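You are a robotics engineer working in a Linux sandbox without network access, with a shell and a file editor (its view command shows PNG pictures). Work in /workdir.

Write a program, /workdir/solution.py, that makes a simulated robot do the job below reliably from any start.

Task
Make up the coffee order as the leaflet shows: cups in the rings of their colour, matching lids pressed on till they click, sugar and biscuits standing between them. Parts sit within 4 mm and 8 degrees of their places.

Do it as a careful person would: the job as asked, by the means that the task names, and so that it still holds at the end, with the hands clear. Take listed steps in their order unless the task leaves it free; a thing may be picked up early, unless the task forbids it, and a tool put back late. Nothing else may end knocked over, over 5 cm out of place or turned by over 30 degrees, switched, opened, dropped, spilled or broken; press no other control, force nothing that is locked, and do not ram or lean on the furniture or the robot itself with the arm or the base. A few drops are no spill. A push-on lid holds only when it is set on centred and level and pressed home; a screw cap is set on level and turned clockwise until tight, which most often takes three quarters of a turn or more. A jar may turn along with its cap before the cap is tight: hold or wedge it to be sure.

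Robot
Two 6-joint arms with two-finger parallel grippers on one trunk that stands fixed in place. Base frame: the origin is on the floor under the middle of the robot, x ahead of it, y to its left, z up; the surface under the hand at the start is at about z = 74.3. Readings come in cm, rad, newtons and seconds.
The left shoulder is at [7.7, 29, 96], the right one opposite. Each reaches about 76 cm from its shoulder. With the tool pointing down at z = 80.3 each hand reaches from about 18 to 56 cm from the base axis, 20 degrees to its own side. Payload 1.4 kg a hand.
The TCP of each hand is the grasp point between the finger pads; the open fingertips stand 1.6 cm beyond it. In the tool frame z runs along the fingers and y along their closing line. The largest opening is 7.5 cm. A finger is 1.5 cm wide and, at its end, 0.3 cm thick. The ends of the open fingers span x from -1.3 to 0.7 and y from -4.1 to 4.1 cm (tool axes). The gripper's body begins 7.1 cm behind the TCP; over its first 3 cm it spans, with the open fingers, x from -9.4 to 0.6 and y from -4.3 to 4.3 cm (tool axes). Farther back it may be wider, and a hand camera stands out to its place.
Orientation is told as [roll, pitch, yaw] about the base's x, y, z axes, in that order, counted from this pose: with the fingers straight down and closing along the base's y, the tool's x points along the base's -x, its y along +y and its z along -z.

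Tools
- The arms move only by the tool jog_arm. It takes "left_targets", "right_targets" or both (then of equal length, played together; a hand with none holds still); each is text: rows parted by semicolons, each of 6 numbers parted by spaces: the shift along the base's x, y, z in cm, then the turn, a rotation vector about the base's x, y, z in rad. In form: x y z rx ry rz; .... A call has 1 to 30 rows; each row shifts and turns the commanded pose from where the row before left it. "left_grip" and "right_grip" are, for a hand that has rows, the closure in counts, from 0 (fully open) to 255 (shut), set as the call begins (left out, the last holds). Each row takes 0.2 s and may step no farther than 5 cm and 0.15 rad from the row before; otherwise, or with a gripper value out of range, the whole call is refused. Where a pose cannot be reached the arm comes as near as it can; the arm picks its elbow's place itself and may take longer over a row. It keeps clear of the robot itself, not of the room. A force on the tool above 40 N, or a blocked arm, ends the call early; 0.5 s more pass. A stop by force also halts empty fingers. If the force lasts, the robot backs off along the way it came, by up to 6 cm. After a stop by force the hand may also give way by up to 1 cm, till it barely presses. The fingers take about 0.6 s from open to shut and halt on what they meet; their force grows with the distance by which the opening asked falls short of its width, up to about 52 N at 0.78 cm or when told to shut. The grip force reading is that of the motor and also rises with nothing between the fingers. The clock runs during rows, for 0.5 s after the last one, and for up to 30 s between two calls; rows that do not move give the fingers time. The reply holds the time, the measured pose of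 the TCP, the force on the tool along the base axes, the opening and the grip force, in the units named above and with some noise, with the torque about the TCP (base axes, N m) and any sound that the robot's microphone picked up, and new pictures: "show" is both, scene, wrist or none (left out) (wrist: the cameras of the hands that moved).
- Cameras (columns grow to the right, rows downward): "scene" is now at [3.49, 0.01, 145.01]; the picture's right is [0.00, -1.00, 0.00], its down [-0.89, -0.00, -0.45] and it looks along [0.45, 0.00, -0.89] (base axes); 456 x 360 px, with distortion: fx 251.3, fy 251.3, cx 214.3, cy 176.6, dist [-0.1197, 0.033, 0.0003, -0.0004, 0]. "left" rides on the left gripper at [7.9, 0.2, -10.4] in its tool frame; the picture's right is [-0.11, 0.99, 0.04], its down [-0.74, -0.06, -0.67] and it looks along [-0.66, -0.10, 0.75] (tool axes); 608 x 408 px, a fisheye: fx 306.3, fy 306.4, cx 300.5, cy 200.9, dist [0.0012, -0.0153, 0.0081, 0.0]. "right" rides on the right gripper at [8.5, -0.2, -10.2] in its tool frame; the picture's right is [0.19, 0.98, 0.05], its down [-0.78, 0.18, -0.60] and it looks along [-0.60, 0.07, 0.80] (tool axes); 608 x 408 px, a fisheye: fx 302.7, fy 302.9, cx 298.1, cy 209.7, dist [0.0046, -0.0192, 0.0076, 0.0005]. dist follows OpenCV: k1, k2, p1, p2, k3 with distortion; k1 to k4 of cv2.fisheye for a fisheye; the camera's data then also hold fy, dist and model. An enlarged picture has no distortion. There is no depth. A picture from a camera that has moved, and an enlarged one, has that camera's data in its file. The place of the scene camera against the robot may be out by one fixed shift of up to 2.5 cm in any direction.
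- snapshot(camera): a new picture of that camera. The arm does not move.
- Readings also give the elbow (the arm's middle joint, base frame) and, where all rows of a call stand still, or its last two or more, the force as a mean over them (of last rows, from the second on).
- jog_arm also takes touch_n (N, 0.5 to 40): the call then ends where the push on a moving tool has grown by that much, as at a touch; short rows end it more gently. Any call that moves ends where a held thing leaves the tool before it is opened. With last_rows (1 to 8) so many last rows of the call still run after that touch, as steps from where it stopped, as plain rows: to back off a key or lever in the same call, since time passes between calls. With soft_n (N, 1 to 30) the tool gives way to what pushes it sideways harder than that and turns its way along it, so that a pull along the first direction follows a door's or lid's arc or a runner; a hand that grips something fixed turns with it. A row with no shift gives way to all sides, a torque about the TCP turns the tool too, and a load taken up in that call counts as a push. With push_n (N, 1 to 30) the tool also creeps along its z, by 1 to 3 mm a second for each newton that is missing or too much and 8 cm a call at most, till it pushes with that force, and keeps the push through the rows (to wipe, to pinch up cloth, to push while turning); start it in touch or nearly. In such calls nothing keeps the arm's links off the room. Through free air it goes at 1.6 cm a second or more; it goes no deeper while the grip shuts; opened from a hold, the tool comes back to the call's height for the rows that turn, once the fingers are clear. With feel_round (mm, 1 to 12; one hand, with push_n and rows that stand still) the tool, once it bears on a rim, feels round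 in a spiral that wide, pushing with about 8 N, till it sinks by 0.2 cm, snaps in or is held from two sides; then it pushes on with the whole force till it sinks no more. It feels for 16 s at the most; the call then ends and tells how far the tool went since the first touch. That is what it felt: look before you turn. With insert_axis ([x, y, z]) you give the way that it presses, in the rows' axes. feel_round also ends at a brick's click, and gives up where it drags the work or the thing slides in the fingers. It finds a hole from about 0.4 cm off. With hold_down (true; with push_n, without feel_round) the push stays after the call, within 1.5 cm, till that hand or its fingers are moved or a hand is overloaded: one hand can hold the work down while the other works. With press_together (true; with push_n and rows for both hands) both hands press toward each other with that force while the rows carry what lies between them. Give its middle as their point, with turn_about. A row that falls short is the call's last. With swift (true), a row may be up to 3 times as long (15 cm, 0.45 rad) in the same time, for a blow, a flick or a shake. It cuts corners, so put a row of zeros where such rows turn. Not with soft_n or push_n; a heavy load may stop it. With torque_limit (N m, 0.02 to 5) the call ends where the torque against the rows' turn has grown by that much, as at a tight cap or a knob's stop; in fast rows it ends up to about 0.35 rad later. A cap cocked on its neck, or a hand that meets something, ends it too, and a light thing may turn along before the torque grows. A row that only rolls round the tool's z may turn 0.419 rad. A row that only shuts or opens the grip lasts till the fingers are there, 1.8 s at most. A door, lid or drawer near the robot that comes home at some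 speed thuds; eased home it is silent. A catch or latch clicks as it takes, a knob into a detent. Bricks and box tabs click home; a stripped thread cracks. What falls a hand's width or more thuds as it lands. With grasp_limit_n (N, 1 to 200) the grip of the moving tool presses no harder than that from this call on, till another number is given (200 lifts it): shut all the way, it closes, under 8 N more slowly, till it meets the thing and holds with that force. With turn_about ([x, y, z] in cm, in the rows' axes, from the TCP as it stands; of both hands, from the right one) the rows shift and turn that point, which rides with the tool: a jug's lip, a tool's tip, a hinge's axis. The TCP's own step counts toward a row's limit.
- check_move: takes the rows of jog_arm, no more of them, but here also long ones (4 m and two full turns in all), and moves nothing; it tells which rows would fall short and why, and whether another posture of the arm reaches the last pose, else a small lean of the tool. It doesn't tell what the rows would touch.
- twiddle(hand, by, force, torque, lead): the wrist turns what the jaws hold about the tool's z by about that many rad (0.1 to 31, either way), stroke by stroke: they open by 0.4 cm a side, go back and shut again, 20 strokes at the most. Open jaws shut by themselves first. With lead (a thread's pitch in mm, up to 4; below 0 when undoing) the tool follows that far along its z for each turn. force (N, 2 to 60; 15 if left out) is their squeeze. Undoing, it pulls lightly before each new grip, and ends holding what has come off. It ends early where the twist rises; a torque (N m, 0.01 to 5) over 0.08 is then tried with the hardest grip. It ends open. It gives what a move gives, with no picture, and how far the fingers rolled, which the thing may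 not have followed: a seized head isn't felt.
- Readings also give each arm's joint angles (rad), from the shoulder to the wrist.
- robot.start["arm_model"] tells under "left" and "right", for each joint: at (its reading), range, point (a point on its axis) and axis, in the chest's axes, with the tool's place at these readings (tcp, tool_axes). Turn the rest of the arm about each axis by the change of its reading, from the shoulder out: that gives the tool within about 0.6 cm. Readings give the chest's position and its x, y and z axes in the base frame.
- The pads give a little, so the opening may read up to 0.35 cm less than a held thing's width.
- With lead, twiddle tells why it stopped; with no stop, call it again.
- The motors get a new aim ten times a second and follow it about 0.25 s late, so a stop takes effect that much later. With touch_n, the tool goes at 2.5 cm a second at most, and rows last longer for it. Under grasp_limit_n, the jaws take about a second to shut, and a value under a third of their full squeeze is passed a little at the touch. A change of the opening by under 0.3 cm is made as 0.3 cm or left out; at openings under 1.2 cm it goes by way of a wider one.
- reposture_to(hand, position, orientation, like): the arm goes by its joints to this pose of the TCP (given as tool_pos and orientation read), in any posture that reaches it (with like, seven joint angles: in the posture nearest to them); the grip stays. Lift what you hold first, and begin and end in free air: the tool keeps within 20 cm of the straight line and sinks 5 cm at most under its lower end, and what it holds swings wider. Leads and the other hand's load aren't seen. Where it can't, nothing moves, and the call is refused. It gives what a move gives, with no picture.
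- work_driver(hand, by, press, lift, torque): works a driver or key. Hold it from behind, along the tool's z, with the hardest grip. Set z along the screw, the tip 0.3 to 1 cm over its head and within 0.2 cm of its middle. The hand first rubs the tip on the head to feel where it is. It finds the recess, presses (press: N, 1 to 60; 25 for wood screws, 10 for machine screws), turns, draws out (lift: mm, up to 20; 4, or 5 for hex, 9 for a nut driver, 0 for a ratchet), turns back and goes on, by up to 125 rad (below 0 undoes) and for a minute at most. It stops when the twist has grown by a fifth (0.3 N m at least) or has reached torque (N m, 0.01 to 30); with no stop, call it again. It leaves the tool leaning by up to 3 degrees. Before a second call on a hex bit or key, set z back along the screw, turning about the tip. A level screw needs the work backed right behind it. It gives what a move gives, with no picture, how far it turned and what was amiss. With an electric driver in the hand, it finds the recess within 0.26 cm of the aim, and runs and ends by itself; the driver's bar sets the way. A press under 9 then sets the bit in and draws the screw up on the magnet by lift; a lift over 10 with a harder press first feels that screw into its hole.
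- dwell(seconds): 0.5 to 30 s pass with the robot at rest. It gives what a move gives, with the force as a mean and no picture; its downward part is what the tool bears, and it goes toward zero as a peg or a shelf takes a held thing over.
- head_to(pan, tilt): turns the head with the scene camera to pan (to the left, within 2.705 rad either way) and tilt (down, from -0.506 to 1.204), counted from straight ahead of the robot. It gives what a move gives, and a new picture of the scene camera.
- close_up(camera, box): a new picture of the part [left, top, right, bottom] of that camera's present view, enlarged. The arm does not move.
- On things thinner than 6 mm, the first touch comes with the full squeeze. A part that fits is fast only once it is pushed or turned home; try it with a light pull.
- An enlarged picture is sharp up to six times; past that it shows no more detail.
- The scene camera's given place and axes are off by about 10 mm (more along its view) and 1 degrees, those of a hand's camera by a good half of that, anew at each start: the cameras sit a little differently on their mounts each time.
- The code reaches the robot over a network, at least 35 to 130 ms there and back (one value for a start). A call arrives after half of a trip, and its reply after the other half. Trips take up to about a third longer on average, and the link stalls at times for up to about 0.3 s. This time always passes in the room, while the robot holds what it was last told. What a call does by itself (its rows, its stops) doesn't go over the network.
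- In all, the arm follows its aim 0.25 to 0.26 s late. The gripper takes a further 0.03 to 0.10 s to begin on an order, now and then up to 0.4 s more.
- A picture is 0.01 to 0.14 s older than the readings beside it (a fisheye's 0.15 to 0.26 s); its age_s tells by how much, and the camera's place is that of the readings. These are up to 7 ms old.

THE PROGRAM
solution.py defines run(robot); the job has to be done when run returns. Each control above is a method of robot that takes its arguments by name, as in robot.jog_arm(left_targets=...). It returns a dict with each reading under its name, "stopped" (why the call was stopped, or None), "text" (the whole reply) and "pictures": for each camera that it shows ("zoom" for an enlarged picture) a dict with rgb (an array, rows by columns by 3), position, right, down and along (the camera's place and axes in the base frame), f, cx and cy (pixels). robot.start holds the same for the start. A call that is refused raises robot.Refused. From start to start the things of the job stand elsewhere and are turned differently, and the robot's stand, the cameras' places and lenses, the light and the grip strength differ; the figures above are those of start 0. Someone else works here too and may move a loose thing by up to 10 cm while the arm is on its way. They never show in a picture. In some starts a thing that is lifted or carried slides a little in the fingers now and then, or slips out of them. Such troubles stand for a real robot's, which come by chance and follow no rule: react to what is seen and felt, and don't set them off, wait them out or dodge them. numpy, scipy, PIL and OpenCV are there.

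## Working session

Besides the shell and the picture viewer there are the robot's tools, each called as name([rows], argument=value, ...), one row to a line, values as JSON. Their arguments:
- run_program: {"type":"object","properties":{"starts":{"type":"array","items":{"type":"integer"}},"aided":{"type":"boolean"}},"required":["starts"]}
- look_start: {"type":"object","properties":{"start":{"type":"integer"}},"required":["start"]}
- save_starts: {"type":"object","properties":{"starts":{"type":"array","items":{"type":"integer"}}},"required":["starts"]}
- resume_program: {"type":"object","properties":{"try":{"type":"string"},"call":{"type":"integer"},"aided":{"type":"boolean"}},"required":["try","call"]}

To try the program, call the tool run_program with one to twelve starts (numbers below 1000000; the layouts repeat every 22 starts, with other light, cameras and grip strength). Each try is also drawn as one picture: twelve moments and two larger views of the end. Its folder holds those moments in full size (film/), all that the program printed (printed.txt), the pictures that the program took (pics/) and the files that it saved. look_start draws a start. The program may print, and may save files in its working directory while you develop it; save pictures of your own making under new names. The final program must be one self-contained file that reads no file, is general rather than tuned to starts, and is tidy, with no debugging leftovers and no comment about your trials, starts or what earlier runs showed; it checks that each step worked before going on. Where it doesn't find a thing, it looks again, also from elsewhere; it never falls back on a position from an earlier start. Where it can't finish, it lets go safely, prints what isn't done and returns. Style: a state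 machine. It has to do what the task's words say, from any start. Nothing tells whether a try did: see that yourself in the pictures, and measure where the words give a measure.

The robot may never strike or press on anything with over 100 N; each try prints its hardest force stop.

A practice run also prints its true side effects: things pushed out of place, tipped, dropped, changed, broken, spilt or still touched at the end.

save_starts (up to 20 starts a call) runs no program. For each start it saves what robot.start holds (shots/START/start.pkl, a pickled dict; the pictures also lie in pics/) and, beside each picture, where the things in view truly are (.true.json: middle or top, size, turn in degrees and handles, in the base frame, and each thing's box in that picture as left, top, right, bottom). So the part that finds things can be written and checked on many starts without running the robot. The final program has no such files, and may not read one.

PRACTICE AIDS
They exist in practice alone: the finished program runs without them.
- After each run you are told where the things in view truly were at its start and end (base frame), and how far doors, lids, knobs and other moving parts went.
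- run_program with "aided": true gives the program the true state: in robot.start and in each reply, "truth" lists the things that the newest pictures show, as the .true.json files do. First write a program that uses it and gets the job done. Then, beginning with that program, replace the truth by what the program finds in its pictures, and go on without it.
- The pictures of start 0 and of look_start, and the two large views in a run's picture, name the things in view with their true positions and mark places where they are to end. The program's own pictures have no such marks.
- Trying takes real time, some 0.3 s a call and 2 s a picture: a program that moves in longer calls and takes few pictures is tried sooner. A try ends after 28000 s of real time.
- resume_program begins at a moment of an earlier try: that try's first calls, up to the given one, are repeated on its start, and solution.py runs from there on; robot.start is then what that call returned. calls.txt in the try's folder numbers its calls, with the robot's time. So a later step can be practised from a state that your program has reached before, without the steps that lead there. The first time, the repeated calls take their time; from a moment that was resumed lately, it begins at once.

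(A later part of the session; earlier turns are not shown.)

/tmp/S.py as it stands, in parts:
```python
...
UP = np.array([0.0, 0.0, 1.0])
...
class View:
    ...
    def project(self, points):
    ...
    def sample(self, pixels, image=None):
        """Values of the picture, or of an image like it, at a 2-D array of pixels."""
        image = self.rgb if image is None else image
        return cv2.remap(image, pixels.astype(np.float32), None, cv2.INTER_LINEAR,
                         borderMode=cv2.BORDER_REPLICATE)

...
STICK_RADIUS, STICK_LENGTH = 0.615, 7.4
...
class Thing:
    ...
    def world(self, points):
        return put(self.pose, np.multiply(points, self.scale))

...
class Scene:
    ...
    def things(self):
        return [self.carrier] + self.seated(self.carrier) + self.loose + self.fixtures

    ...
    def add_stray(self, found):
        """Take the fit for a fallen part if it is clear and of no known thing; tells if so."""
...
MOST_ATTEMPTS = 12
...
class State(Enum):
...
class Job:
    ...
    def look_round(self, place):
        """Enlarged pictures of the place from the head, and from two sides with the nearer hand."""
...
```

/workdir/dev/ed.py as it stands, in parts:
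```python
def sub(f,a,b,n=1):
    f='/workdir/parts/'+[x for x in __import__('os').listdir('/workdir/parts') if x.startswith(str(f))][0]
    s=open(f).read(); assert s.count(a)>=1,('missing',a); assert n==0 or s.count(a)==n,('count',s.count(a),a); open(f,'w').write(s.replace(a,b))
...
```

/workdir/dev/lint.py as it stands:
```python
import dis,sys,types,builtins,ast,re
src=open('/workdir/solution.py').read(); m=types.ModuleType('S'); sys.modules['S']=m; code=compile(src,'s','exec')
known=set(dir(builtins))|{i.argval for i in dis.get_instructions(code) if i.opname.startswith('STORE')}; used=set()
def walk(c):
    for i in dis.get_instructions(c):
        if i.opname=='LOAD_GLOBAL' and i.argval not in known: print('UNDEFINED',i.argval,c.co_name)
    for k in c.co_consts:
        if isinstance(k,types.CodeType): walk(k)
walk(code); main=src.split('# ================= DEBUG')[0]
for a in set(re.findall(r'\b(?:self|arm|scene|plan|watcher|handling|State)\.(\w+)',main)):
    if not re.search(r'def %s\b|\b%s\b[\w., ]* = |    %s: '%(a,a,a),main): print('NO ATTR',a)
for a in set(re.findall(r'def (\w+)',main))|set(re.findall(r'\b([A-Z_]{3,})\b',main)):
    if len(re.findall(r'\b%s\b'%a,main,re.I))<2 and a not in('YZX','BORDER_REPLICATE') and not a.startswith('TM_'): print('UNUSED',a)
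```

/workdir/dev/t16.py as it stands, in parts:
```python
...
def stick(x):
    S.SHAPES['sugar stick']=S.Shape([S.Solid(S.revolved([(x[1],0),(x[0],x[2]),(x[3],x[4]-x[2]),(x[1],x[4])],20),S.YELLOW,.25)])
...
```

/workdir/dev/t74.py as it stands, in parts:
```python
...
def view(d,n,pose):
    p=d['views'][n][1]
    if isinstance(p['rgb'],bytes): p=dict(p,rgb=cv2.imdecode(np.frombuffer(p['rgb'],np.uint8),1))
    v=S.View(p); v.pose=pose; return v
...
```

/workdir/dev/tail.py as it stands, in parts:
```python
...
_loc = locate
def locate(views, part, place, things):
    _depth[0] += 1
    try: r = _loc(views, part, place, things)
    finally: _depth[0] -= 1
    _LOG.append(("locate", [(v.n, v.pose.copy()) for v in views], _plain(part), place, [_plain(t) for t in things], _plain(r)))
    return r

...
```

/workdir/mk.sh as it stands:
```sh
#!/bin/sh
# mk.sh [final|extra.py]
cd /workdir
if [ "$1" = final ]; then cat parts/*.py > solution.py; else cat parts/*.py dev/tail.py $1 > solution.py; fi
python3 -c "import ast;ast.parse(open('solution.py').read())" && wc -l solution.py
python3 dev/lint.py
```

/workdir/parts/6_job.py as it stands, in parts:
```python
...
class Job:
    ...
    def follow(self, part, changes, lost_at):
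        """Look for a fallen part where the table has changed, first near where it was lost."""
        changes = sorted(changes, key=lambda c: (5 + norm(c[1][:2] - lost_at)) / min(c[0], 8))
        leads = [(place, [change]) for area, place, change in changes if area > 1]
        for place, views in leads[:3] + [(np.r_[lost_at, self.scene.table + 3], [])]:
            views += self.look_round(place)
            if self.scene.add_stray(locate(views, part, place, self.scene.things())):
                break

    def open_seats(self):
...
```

```bash
cd /workdir && sed -n 330,629p parts/6_job.py
```

```text
    def survey(self):
        """With the arms out of the way, find the carrier and all that stands round it."""
        scene = self.scene
        self.park()
        scene.look_over(self.head)
        scene.loose = list(scene.strays)
        scene.take_stock(scene.overviews, nearest=18, farthest=63)
        scene.outset = scene.outset or (scene.overviews, list(scene.loose))
        return State.CHOOSE

    def search(self):
        """A part of this step hasn't been found: look for it from the hands."""
        for arm in self.arms:
            views = []
            for x, y, height, heading, lean in SEARCH_POSTS:
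                arm.face((x, y * arm.side, self.scene.table + height), heading * arm.side, lean)
                views.append(arm.look())
            arm.park()
            self.scene.take_stock(views, nearest=12, farthest=70)
        return State.CHOOSE

    def comb(self):
        """A part is still missing: look wherever the table has changed since the outset."""
        scene = self.scene
        before, loose = scene.outset
        known = loose + scene.loose + scene.seated(scene.carrier)
        for name in dict.fromkeys(seat.name for seat in self.open_seats()):
            if scene.missing(name):
                self.follow(Thing(name, np.eye(4), scene.carrier.scale),
                            scene.changes(before, known), scene.carrier.position[:2])
        return State.CHOOSE

    def choose(self):
        """Pick the next move of this step: that of a fallen part first, then the hardest."""
        scene, seats = self.scene, self.open_seats()
        if not seats:
            return State.REVIEW
        names = dict.fromkeys(seat.name for seat in seats)
        plans = [self.planner().first_move(parts, named(seats, name)) for name in names
                 if (parts := named(scene.strays, name) or named(scene.loose, name))]
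        plans = [plan for plan in plans if plan.merit > 0]
        if plans:
            self.plan = min(plans, key=lambda plan: (plan.part not in scene.strays, plan.merit))
            self.held = None
            self.attempts[self.plan.part.name] += 1
            self.visits.clear()
            return State.APPROACH
        for state in (State.SEARCH, State.COMB):
            if not self.visits[state]:
                return state
        self.attempts.update(dict.fromkeys(names, MOST_ATTEMPTS))
        self.visits.clear()
        return State.CHOOSE

    def approach(self):
        """Come down over the part with open fingers, steering by pictures of it."""
        plan, arm, up = self.plan, self.plan.arm, self.plan.way_up()
        part = plan.part.from_near()
        to_top = (part.corners() @ up).max() - (put(plan.grasp, FINGER_ENDS) @ up).min()
        near = shifted(plan.grasp, (to_top + 3.5) * up)
        over = self.planner().raised(shifted(near, 3 * up), 4.6)
        if not (arm.move(over, width=plan.grip.opening) and arm.move(near, pace=2)):
            return self.balk()
        for height in (2.0, 1.0, 0.4):
            found = self.see_loose(part)
            if found.match < FAIR_MATCH:
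                self.scene.mistaken.append(plan.part)
                return State.BACK_OFF
            part, plan.grasp = found, found.pose @ inv(part.pose) @ plan.grasp
            if not arm.edge_to(shifted(plan.grasp, (to_top + height) * plan.way_up())):
                return self.balk()
        if norm(np.cross(gap(plan.grasp, arm.pose())[:3], plan.way_up())) > 0.6:
            return self.balk()
        self.held = replace(plan.part, pose=inv(plan.grasp) @ part.pose)
        return State.GRASP

    def grasp(self):
        """Go down round the part, shut the fingers on it and lift it."""
        plan, arm, kind, up = self.plan, self.plan.arm, self.held.kind, self.plan.way_up()
        depth = gap(arm.pose(), plan.grasp)[:3] @ up
        if arm.lower(depth, stride=1.0, give=0.5 if kind == "lid" else 0.9, up=up) > 0.4:
            return self.balk()
        self.held = self.held.moved(inv(arm.pose()) @ plan.grasp)
        self.held.pose[1, 3] = 0
        if kind == "stick":
            self.held.name = "held stick"
        self.gripped = self.held
        self.shut(plan.grip.width / 2 if kind == "stick" else 0)
        if not self.grip_feels_right():
            return State.BACK_OFF
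        self.link.snaps = 0
        if self.offer:
            giver, self.offer = self.offer.arm, None
            giver.step_back()
        if plan.under_plate():
            arm.edge_by(1.2 * UP, pace=0.4)
            arm.edge_by((plan.under_plate() + 0.5, 0, 0))
        arm.edge_by(2.4 * UP, pace=0.4)
        self.lift()
        return self.if_held(self.see_held(), State.CARRY)

    def carry(self):
        """Take the part over everything else to above its goal."""
        plan, arm = self.plan, self.plan.arm
        self.lift()
        over = self.planner().raised(plan.release, norm(self.held.position))
        arm.edge_to(over, pace=2.5)
        if norm(gap(over, arm.pose())[:3]) > 2.5:
            if self.visits[State.CARRY] < 3:
                return State.CARRY
            if plan.seat or plan.hands_over:
                return State.PUT_BACK
        return State.MEASURE

    def measure(self):
        """See how the part hangs over its goal; the other hand helps to see a slim one."""
        scene, plan, watcher = self.scene, self.plan, self.watcher()
        self.watcher_offset = None
        if plan.seat and self.held.kind in SLIM:
            watcher.move(self.watch_post(), rest=3)
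            seen = scene.see_carrier(watcher, doubts(1, 1, 1, 3), self.hands() + [self.hanging()])
            if norm(seen.corners() - scene.carrier.corners(), axis=1).max() > 2:
                scene.move_carrier(seen)
            if seen.match > FAIR_MATCH:
                self.watcher_offset = self.see_seat(scene.carrier).pose @ inv(seen.pose)
        return self.if_held(self.see_held(), State.HAND_OVER if plan.hands_over else State.AIM)

    def aim(self):
        """Come down to just over the rim of the seat, steering by pictures of the carrier."""
        plan, arm, carrier = self.plan, self.plan.arm, self.scene.carrier
        aside, threads = self.peck(State.INSERT), plan.seat and self.held.kind == "stick"
        heights = AIM_HEIGHTS[:-2] if threads else AIM_HEIGHTS
        for height in heights[heights < max(self.over_rim() - 0.4, 2.2)]:
            tool = shifted(self.tool_goal(self.rim() + height), aside)
            if height > 2.0:
                arm.edge_to(tool)
            else:
                arm.edge_by(put(tool, self.held.position) - self.foot())
            carrier = self.see_seat(carrier)
            if height == AIM_HEIGHTS[-3] and self.watcher_offset is not None:
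                found = self.see_by_seat(self.hanging(), carrier, doubts(0.15, 0.1, 1))
                if found.match > FAIR_MATCH:
                    self.held = found.moved(inv(arm.pose()))
                elif self.visits[State.AIM] < 3:
                    self.lift()
                    return State.MEASURE
        if threads:
            return State.THREAD
        plan.goal = shifted(plan.goal, aside)
        miss = norm((self.foot() - plan.goal[:3, 3])[:2])
        if miss < HANDLING[self.held.kind].aim + 0.02 * self.visits[State.AIM] or not plan.seat:
            return State.INSERT
        arm.edge_by(2.5 * UP)
        return State.AIM if self.visits[State.AIM] < 12 else State.PUT_BACK

    def thread(self):
        """Steer a stick into its hole in small steps. A catch on the rim isn't felt and would
        kink the stick, so it is drawn back as soon as it strays or its print stays behind."""
        carrier, leeway = self.see_seat(self.scene.carrier), 0.01 * self.visits[State.THREAD]
        aside, free_print = 0.25 * self.peck(State.THREAD), None
        for _ in range(20):
            stick, way, seen_print = self.see_at_hole(carrier)
            height, lag = self.over_rim(), print_lag(free_print or seen_print, seen_print)
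            room = HANDLING["stick"].aim + leeway + 0.4 * abs(height)
            if stick.match < FAIR_MATCH or norm(way + aside) > room or abs(lag) > MOST_LAG + leeway:
                break
            if height < -1:
                return State.INSERT
            if height > 0.25:
                free_print = seen_print
            self.plan.arm.steer(self.foot(), way + aside, down=0.22)
        self.lift()
        return State.MEASURE if self.visits[State.THREAD] < 25 else State.PUT_BACK

    def insert(self):
        """Lower the part into its seat; a lid is pressed till it snaps."""
        plan, arm, kind = self.plan, self.plan.arm, self.held.kind
        if self.over_rim() > -0.1:
            arm.edge_by(put(plan.goal, (self.rim() - 0.2) * UP) - self.foot())
        depth = self.foot()[2] - plan.goal[2, 3] - (0.15 if kind == "stick" else 0.0)
        left = arm.lower(depth, stride=0.5, give=1.0)
        if kind == "biscuit" and left > 0.5:
            arm.wiggle(0.9)
            left = arm.lower(self.foot()[2] - plan.goal[2, 3], stride=0.5, give=0.6)
        home = left < 0.5 or not plan.seat
        if plan.seat and kind == "lid":
            if left < self.rim() + 0.3 and not self.link.snaps:
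                arm.press(LID_FORCE)
            home = self.link.snaps > 0
        if home:
            return State.RELEASE
        arm.relax()
        self.lift()
        most = 2 if kind == "lid" else len(PECKS)
        return State.MEASURE if self.visits[State.INSERT] < most else State.PUT_BACK

    def release(self):
        """Let go and draw the hand up."""
        plan, arm = self.plan, self.plan.arm
        if self.held.kind == "lid" or not plan.seat:
            arm.relax()
        easy_to_find = plan.part.kind not in SLIM and plan.goal[2, 3] < self.scene.table + 0.2
        plan.goal = arm.pose() @ self.held.pose
        arm.grip(plan.grip.opening)
        self.scene.forget(plan.part)
        arm.edge_by(5 * UP)
        if plan.seat:
            return State.CHECK
        self.withdraw()
        return State.SURVEY if easy_to_find else State.TRACE

    def check(self):
        """See whether the part sits in its seat; a lid shows that by its snap."""
        plan, scene, kind = self.plan, self.scene, self.held.kind
        part = replace(plan.part.from_near(), pose=plan.goal)
        screens = self.hands() + scene.seated(scene.carrier)
        carrier = fit(plan.arm.look(), scene.carrier, doubts(0.4, 0.3, 0.5, 0.7), screens + [part],
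                      window=0.9)
        goal = plan.seat.pose(carrier)
        part.pose = goal @ upright((0, 0, 0), yaw_of(part.pose) - yaw_of(goal))
        if kind == "lid":
            found, sits = part, self.link.snaps > 0
        else:
            doubt = doubts(0.2, 0.15, HANDLING[kind].sway, kind == "biscuit")
            found = self.see_by_seat(part, carrier, doubt)
            sits = (found.match > (FAIR_MATCH if kind in SLIM else GOOD_MATCH)
                    and norm(found.middle() - part.middle()) < MOST_OFF
                    and tilt_of(found.pose) < MOST_TILT)
        self.withdraw()
        if not sits:
            return State.TRACE
        scene.forget(plan.part)
        plan.seat.part = found.moved(inv(carrier.pose))
        return State.SURVEY

    def hand_over(self):
        """An upturned part is held out to the other hand, which takes it by its top."""
        part = replace(self.plan.part, pose=self.hanging().pose)
        planner = self.planner().with_swap(self.plan.part, part)
        planner.things += self.plan.arm.parts()
        plan = planner.move(part, planner.rests(part), [self.watcher()])
        if plan.merit <= 0:
            return State.PUT_BACK
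        self.scene.forget(self.plan.part)
        self.offer, self.plan = self.plan, plan
        self.visits.clear()
        return State.APPROACH

    def put_back(self):
        """The part can't go on as it is held: take it to a free spot of the table."""
        self.watcher().park()
        self.plan.arm.balks.append(self.plan.release)
        self.plan = self.planner().way_out(self.plan)
        self.visits.clear()
        return State.CARRY

    def back_off(self):
        """The fingers hold nothing: open them, draw the hand up and see where the part is."""
        plan, arm = self.plan, self.plan.arm
        if self.offer:
            self.plan, self.offer = self.offer, None
            self.gripped = self.held = plan.part.moved(inv(self.plan.arm.pose()))
            arm.step_back()
            return State.PUT_BACK
        arm.grip(max(plan.grip.opening, arm.width() + 0.7))
        self.withdraw()
        if plan.seat and self.visits[State.MEASURE]:
            return State.CHECK
        return State.TRACE if self.held or plan.part in self.scene.strays else State.SURVEY

    def trace(self):
        """Find where a part has got to that has left the fingers outside its seat."""
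        scene, part, lost_at = self.scene, self.plan.part, self.plan.arm.pose()[:2, 3]
        self.park()
        scene.forget(part)
        before = scene.overviews
        scene.look_over(self.head)
        self.follow(part, scene.changes(before, [part]), lost_at)
        return State.SURVEY

    def review(self):
        """See whether the sticks and biscuits, which only stand in their seats, are still there."""
        scene = self.scene
        view = self.head.look(scene.carrier.position + CARRIER_BOX)
        for seat in scene.seats:
            if seat.part and seat.kind in SLIM and not scene.shows_seated([view], seat):
                place = seat.part.moved(scene.carrier.pose).middle()
                if not scene.shows_seated(self.look_round(place), seat):
                    seat.part = None
        return State.SURVEY if self.open_seats() else State.FINISH

    def finish(self):
        """Take the hands clear."""
        self.park()
        return State.DONE


def run(robot):
    Job(robot).run()
```

```bash
cd /workdir/dev && cat ed.py && python3 - <<'E'
from ed import *
sub(2,'''def locate(views, part, place, things):''','''def yellowness(views, stick):
    """How yellow most of the views are along the stick's axis; grey gives 0."""
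    axis = stick.world(np.outer(np.linspace(0.1, 0.9, 9), STICK_LENGTH * UP))
    colours = [view.sample(view.project(axis)[None])[0].T for view in views]
    return np.median([np.quantile((g - b) / (g + b + 24), 0.6) for _, g, b in colours])


def locate(views, part, place, things):''')
sub(6,'''            views += self.look_round(place)
            if self.scene.add_stray(locate(views, part, place, self.scene.things())):
                break
''','''            near = self.look_round(place)
            found = locate(views + near, part, place, self.scene.things())
            likely = part.kind != "stick" or yellowness(near, found) > 0.22
            if likely and self.scene.add_stray(found):
                break
''')
sub(6,'''        self.attempts.update(dict.fromkeys(names, MOST_ATTEMPTS))
        self.visits.clear()
        return State.CHOOSE
''','''        self.attempts.update(dict.fromkeys(names, MOST_ATTEMPTS // 2))
        self.visits.clear()
        return State.SURVEY
''')
E
cd /workdir && ./mk.sh && awk 'length>100' parts/*.py; cat dev/tail.py | head -80
```

```text
def sub(f,a,b,n=1):
    f='/workdir/parts/'+[x for x in __import__('os').listdir('/workdir/parts') if x.startswith(str(f))][0]
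    s=open(f).read(); assert s.count(a)>=1,('missing',a); assert n==0 or s.count(a)==n,('count',s.count(a),a); open(f,'w').write(s.replace(a,b))
def span(f,a,b,new):
    f='/workdir/parts/'+[x for x in __import__('os').listdir('/workdir/parts') if x.startswith(str(f))][0]
    s=open(f).read(); i=s.index(a); j=s.index(b,i+1) if b else len(s); open(f,'w').write(s[:i]+new+s[j:])
2284 solution.py
NO ATTR mean
UNUSED MORPH_OPEN
UNUSED ZYZ
UNUSED MORPH_CLOSE
UNUSED INTER_LINEAR


# ================= DEBUG TAIL
import pickle, time, traceback, copy, os
_LOG = []
_T0 = time.time()
_OUT = []
def _note(*a):
    _OUT.append(" ".join(str(x) for x in a))
class _Robot:
    def __init__(s, r):
        s.r = r; s.start = r.start; s.Refused = r.Refused; s.n = 0; s.truth = r.start.get("truth")
    def __getattr__(s, name):
        def f(**k):
            r = getattr(s.r, name)(**k); s.n += 1
            s.truth = r.get("truth", s.truth)
            _LOG.append(("call", s.n, name, k, {a: b for a, b in r.items() if a != "pictures"}))
            return r
        return f
def _plain(t):
    return dict(name=t.name, pose=t.pose.copy(), scale=t.scale, match=t.match, seen=t.seen)
_depth = [0]; _VIEWS = {}
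def _wrap(name):
    g = globals(); f = g[name]
    import inspect; sig = inspect.signature(f)
    def w(*a, **k):
        _depth[0] += 1
        try: r = f(*a, **k)
        finally: _depth[0] -= 1
        if not _depth[0]:
            b = sig.bind(*a, **k).arguments; vs = list(np.ravel(a[0])); v = vs[0]
            res = [(c, _plain(t)) for c, t in r] if isinstance(r, list) else _plain(r)
            _LOG.append((name, v.n, v.pose.copy(), _plain(a[1]), [_plain(t) for t in b.get("screens", ())], res, b.get("doubt"), [(u.n, u.pose.copy()) for u in vs[1:]]))
        return r
    g[name] = w
for _n in ("fit", "seek", "scan", "find_carrier"): _wrap(_n)
_vi = View.__init__
def _view_init(s, p):
    _vi(s, p); s.n = len(_VIEWS); _VIEWS[s.n] = (_R[0].n, dict(p, rgb=cv2.imencode(".jpg", np.asarray(p["rgb"], np.uint8), [cv2.IMWRITE_JPEG_QUALITY, 97, cv2.IMWRITE_JPEG_SAMPLING_FACTOR, cv2.IMWRITE_JPEG_SAMPLING_FACTOR_444])[1].tobytes()))
View.__init__ = _view_init
_R = [None]
def _state(name):
    f = getattr(Job, name)
    def w(s):
        p = s.plan
        _LOG.append(("state", _R[0].n, name, p and dict(merit=p.merit, arm=p.arm.name, part=_plain(p.part), grasp=p.grasp, release=p.release, seat=p.seat and p.seat.at),
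                     s.scene and _plain(s.scene.carrier), [(a.errors.copy(), a.mount.copy(), a.told_mount.copy(), a.fingertips_match) for a in s.arms], [_plain(t) for t in s.scene.loose] if s.scene else []))
        if _STOP(s, name): return State.DONE
        return f(s)
    setattr(Job, name, w)
for _s in State:
    if _s is not State.DONE: _state(_s.name.lower())
def _STOP(s, name): return False
def run(robot):
    _R[0] = _Robot(robot)
    try: Job(_R[0]).run()
    except Exception: traceback.print_exc(limit=-2, file=__import__("sys").stdout)
    finally:
        pickle.dump((_LOG, _VIEWS, robot.start), open("log.pkl", "wb"))
        print("calls", _R[0].n, "views", len(_VIEWS), "real %.0f cpu %.0f" % (time.time() - _T0, time.process_time()))
_ps = print_lag
def print_lag(a, b):
    r = _ps(a, b); _LOG.append(("print", b, r)); return r
_loc = locate
def locate(views, part, place, things):
    _depth[0] += 1
    try: r = _loc(views, part, place, things)
    finally: _depth[0] -= 1
    _LOG.append(("locate", [(v.n, v.pose.copy()) for v in views], _plain(part), place, [_plain(t) for t in things], _plain(r)))
    return r

_sah = Job.see_at_hole
def _see_at_hole(s, carrier):
    r = _sah(s, carrier)
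    _LOG.append(("hole", _R[0].n, s.over_rim(), r[1].copy(), r[0].match, s.plan.arm.pose(), s.foot() - s.plan.goal[:3, 3], s.visits[State.THREAD], s.watcher_offset is not None))
    return r
Job.see_at_hole = _see_at_hole
```

```bash
cd /workdir/dev && cat t117.py && cat sm.py && cat lg.py
```

```text
from lg import *
from multiprocessing import Pool
import time
def scene_at(g,i):
    e=g.L[i]; j=max(k for k in range(i) if g.L[k][0]=='state' and g.L[k][2]=='survey')
    E=[x for x in g.L[j:i] if x[0]=='scan' and x[3]['name']=='caddy'][:2]
    sc=S.Scene(TH(e[4]))
    for t in E[0][4][1:]:
        t=TH(t)
        if t.name=='leaflet': sc.fixtures.append(t)
        for s in sc.seats:
            if s.kind==t.kind and S.norm(s.pose(sc.carrier)[:3,3]-t.position)<1: s.part=t.moved(S.inv(sc.carrier.pose))
    return sc,[g.view(x) for x in E]
def one(d):
    r,s=re.match(r'.*/(\d+)_start(\d+)/',d).groups(); g=Log(r+':'+s); out=[]
    I=[i for i,e in enumerate(g.L) if e[0]=='state' and e[2]=='choose' and g.L[i-1][0]=='scan']
    for i in [I[k] for k in (0,2,9,10) if k<len(I)]:
        if [e for e in g.L[:i] if e[0]=='state'][-1][2]!='survey': continue
        sc,views=scene_at(g,i); t0=time.process_time(); sc.take_stock(views,18,63); old=[TH(t) for t in g.L[i][6]]
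        same=lambda a,b:a.name==b.name and S.norm(a.position-b.position)<.7
        d=['+%s%s'%(a.name,f1(a.position[:2])) for a in sc.loose if not any(same(a,b) for b in old)]+['-%s%s'%(a.name,f1(a.position[:2])) for a in old if not any(same(a,b) for b in sc.loose)]
        m=min(t.match for t in sc.loose if t.name=='caddy')
        if d or m<.62: out.append('%s:%s c%d m%.2f %.1fs %s'%(r,s,g.L[i][1],m,time.process_time()-t0,' '.join(d)))
    return out
if __name__=='__main__':
    D=[d for d in sorted(glob.glob('/workdir/runs/0*/log.pkl')) if int(d.split('/')[3][:3]) in map(int,sys.argv[1:])]
    with Pool(2) as P:
        for o in P.imap(one,D): 
            for x in o: print(x,flush=True)
from lg import *
for d in sorted(glob.glob('/workdir/runs/%03d_start*'%int(sys.argv[1]))):
    r=d.split('/')[-1].replace('_start',':')
    if len(sys.argv)>2 and r.split(':')[1] not in sys.argv[2:]: continue
    print('==',r); Log(r).summary(False)
from dbg import *
import re
NM={'black piccolo cup':'black cup','white piccolo cup':'white cup','black piccolo lid':'black lid','white piccolo lid':'white lid','wrapped biscuit':'biscuit','sugar stick':'sugar stick','sugar caddy':'caddy','cup carrier':'carrier'}
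def TH(d): return S.Thing(**d)
def f1(a,n=1): return '['+' '.join('%.*f'%(n,x) for x in a)+']'
class Log:
    def __init__(s,run):
        d=glob.glob('/workdir/runs/%03d_start%s'%tuple(int(x) for x in run.split(':')))[0]; s.dir=d
        s.L,s.V,s.start=pickle.load(open(d+'/log.pkl','rb'))
        s.items=[]
        for i,e in enumerate(s.L):
            if e[0]=='state' and e[2]=='approach': s.items.append(i)
        s.items.append(len(s.L))
    def view(s,e):
        p=s.V[e[1]][1]
        if isinstance(p['rgb'],bytes): p=dict(p,rgb=cv2.imdecode(np.frombuffer(p['rgb'],np.uint8),1))
        v=S.View(p); v.pose=e[2]; return v
    def arm(s,e):
        class F: pass
        R=F(); R.start=s.start; a=S.Arm(S.Link(R),e[3]['arm']); a.errors,a.mount,a.told_mount,_=e[5][a.name=='right']; return a
    def item(s,k): return s.L[s.items[k]:s.items[k+1]] if k>=0 else s.L[:s.items[0]]
    def pic(s,e,crop=1.3,size=330):
        v=s.view(e); res=[TH(t) for c,t in e[5]] if isinstance(e[5],list) else [TH(e[5])]
        return draw(v,res,[TH(t) for t in e[4]],crop=crop if len(res)==1 and res[0].name!='carrier' else None,size=size,txt='v%d %s %.2f'%(e[1],res[0].name,res[0].match) if res else '')
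    def pics(s,ids,cols=4,**k): mont([s.pic(e,**k) for e in s.L if e[0] in('fit','seek','find_carrier') and e[1] in ids],'/workdir/v/a.png',cols)
    def head(s,k):
        e=s.item(k)[0]; p=e[3]; g,r=p['grasp'],p['release']
        hd=lambda t:np.degrees(S.bearing(t[:3,1])-np.pi/2)
        return '#%d call %d %s %s merit %.1f lean %.0f at %s hd %.0f -> %s hd %.0f'%(k,e[1],p['part']['name'],p['arm'],p['merit'],np.degrees(np.arccos(-g[2,2])),f1(g[:2,3]),hd(g),f1(r[:2,3]),hd(r))
    def show(s,k,states=None,calls=True):
        I=s.item(k); a=s.arm(I[0]); h=a.name; print(s.head(k)); on=True; nm=I[0][3]['part']['name']; z0=I[0][4]['pose'][2,3]
        for e in I:
            if e[0]=='state':
                on=states is None and e[2] not in('survey','choose') or states is not None and e[2] in states
                if on: print('--',e[2])
            elif e[0]=='call' and h+'_tool_pos' in e[4]:
                r=e[4]; a.link.readings=r; a.told=a.read_pose(); k_=e[3]
                if not(on and calls): continue
                rows=np.array([[float(x) for x in q.split()] for q in k_.get(h+'_targets','0 0 0 0 0 0').split(';')]); P=a.pose()[:3,3]
                T=[t for t in r.get('truth',[]) if NM.get(t['name'])==nm]; t=min(T,key=lambda t:S.norm(P[:2]-t['centre'][:2])) if T else None
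                ex={x:y for x,y in r.items() if not re.match('left_|right_|chest|head |t$|text|truth|.* joints allow|stops so|stopped in',x) and y is not None}
                print(e[1],f1(rows.sum(0)[:3],2),{x.replace(h+'_',''):y for x,y in k_.items() if 'targets' not in x} or '','->',f1(P-[0,0,z0],2),'F',f1(r[h+'_ft_force'],0),'w%.2f g%.0f'%(r[h+'_gripper_width'],r[h+'_grip_force']),'T'+f1(t['centre'])+str(t.get('tilt','')) if t else '',ex or '')
            elif e[0] in('fit','seek','find_carrier') and on:
                f=TH(e[5]); g=S.gap(f.pose,e[3]['pose'])
                print('     v%d %s m%.2f n%d d%s r%s at %s'%(e[1],f.name,f.match,f.seen,f1(g[:3],2),f1(np.degrees(g[3:])),f1(f.position-[0,0,z0],2)))
    def truth(s,I,j,name,p):
        T=next((e[4]['truth'] for e in I[j::-1] if e[0]=='call' and any(NM.get(t['name'])==name for t in e[4].get('truth',[]))),[])
        T=[t for t in T if NM.get(t['name'])==name]
        return min(T,key=lambda t:S.norm(p-t['centre'])) if T else None
    def summary(s,all=True):
        for k in range(len(s.items)-1):
            I=s.item(k); st=''.join({'approach':'a','grasp':'g','carry':'c','measure':'m','check':'C','put_back':'P','aim':'A','thread':'T','insert':'I','release':'R','back_off':'B','trace':'t','hand_over':'H','DROP':'!','search':'s','comb':'o'}.get(e[2],'' if e[2] in('survey','choose','finish','review') else '('+e[2]+')') for e in I if e[0]=='state')
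            ev=[(e[1],e[4].get('heard') or e[4].get('stopped')[15:60]) for e in I if e[0]=='call' and (e[4].get('stopped') or e[4].get('heard') not in(None,'snap'))]
            if '!' in st: ev=[x for x in ev if x[1]!='thud']
            loc=''
            for j,e in enumerate(I):
                if e[0]=='locate':
                    f=TH(e[5]); t=s.truth(I,j,f.name,f.middle())
                    loc+=' <m%.2f t%.0f %s T%s%s>'%(f.match,np.degrees(S.tilt_of(f.pose)),f1(f.middle(),0),t and f1(t['centre'],0),t and t.get('tilt',''))
            if all or loc or ev or st not in('agcmAIRC','agcmATIRC','agcmAAIRC','agcmAATIRC'):
                p=I[0][3]; print('#%d c%d %s %s m%.1f t%.0f l%.0f>%.0f'%(k,I[0][1],p['part']['name'],p['arm'][0],p['merit'],np.degrees(S.tilt_of(p['part']['pose'])),np.degrees(np.arccos(-p['grasp'][2,2])),np.degrees(np.arccos(-p['release'][2,2]))),st,ev or '',loc)
    def locpics(s,k,size=300):
        ims=[]
        for e in s.item(k):
            if e[0]=='locate':
                ims+=[draw(s.view((0,n,p)),[TH(e[5])],[TH(t) for t in e[4]],size=size,txt='v%d'%n) for n,p in e[1][-3:]]
        return ims
```

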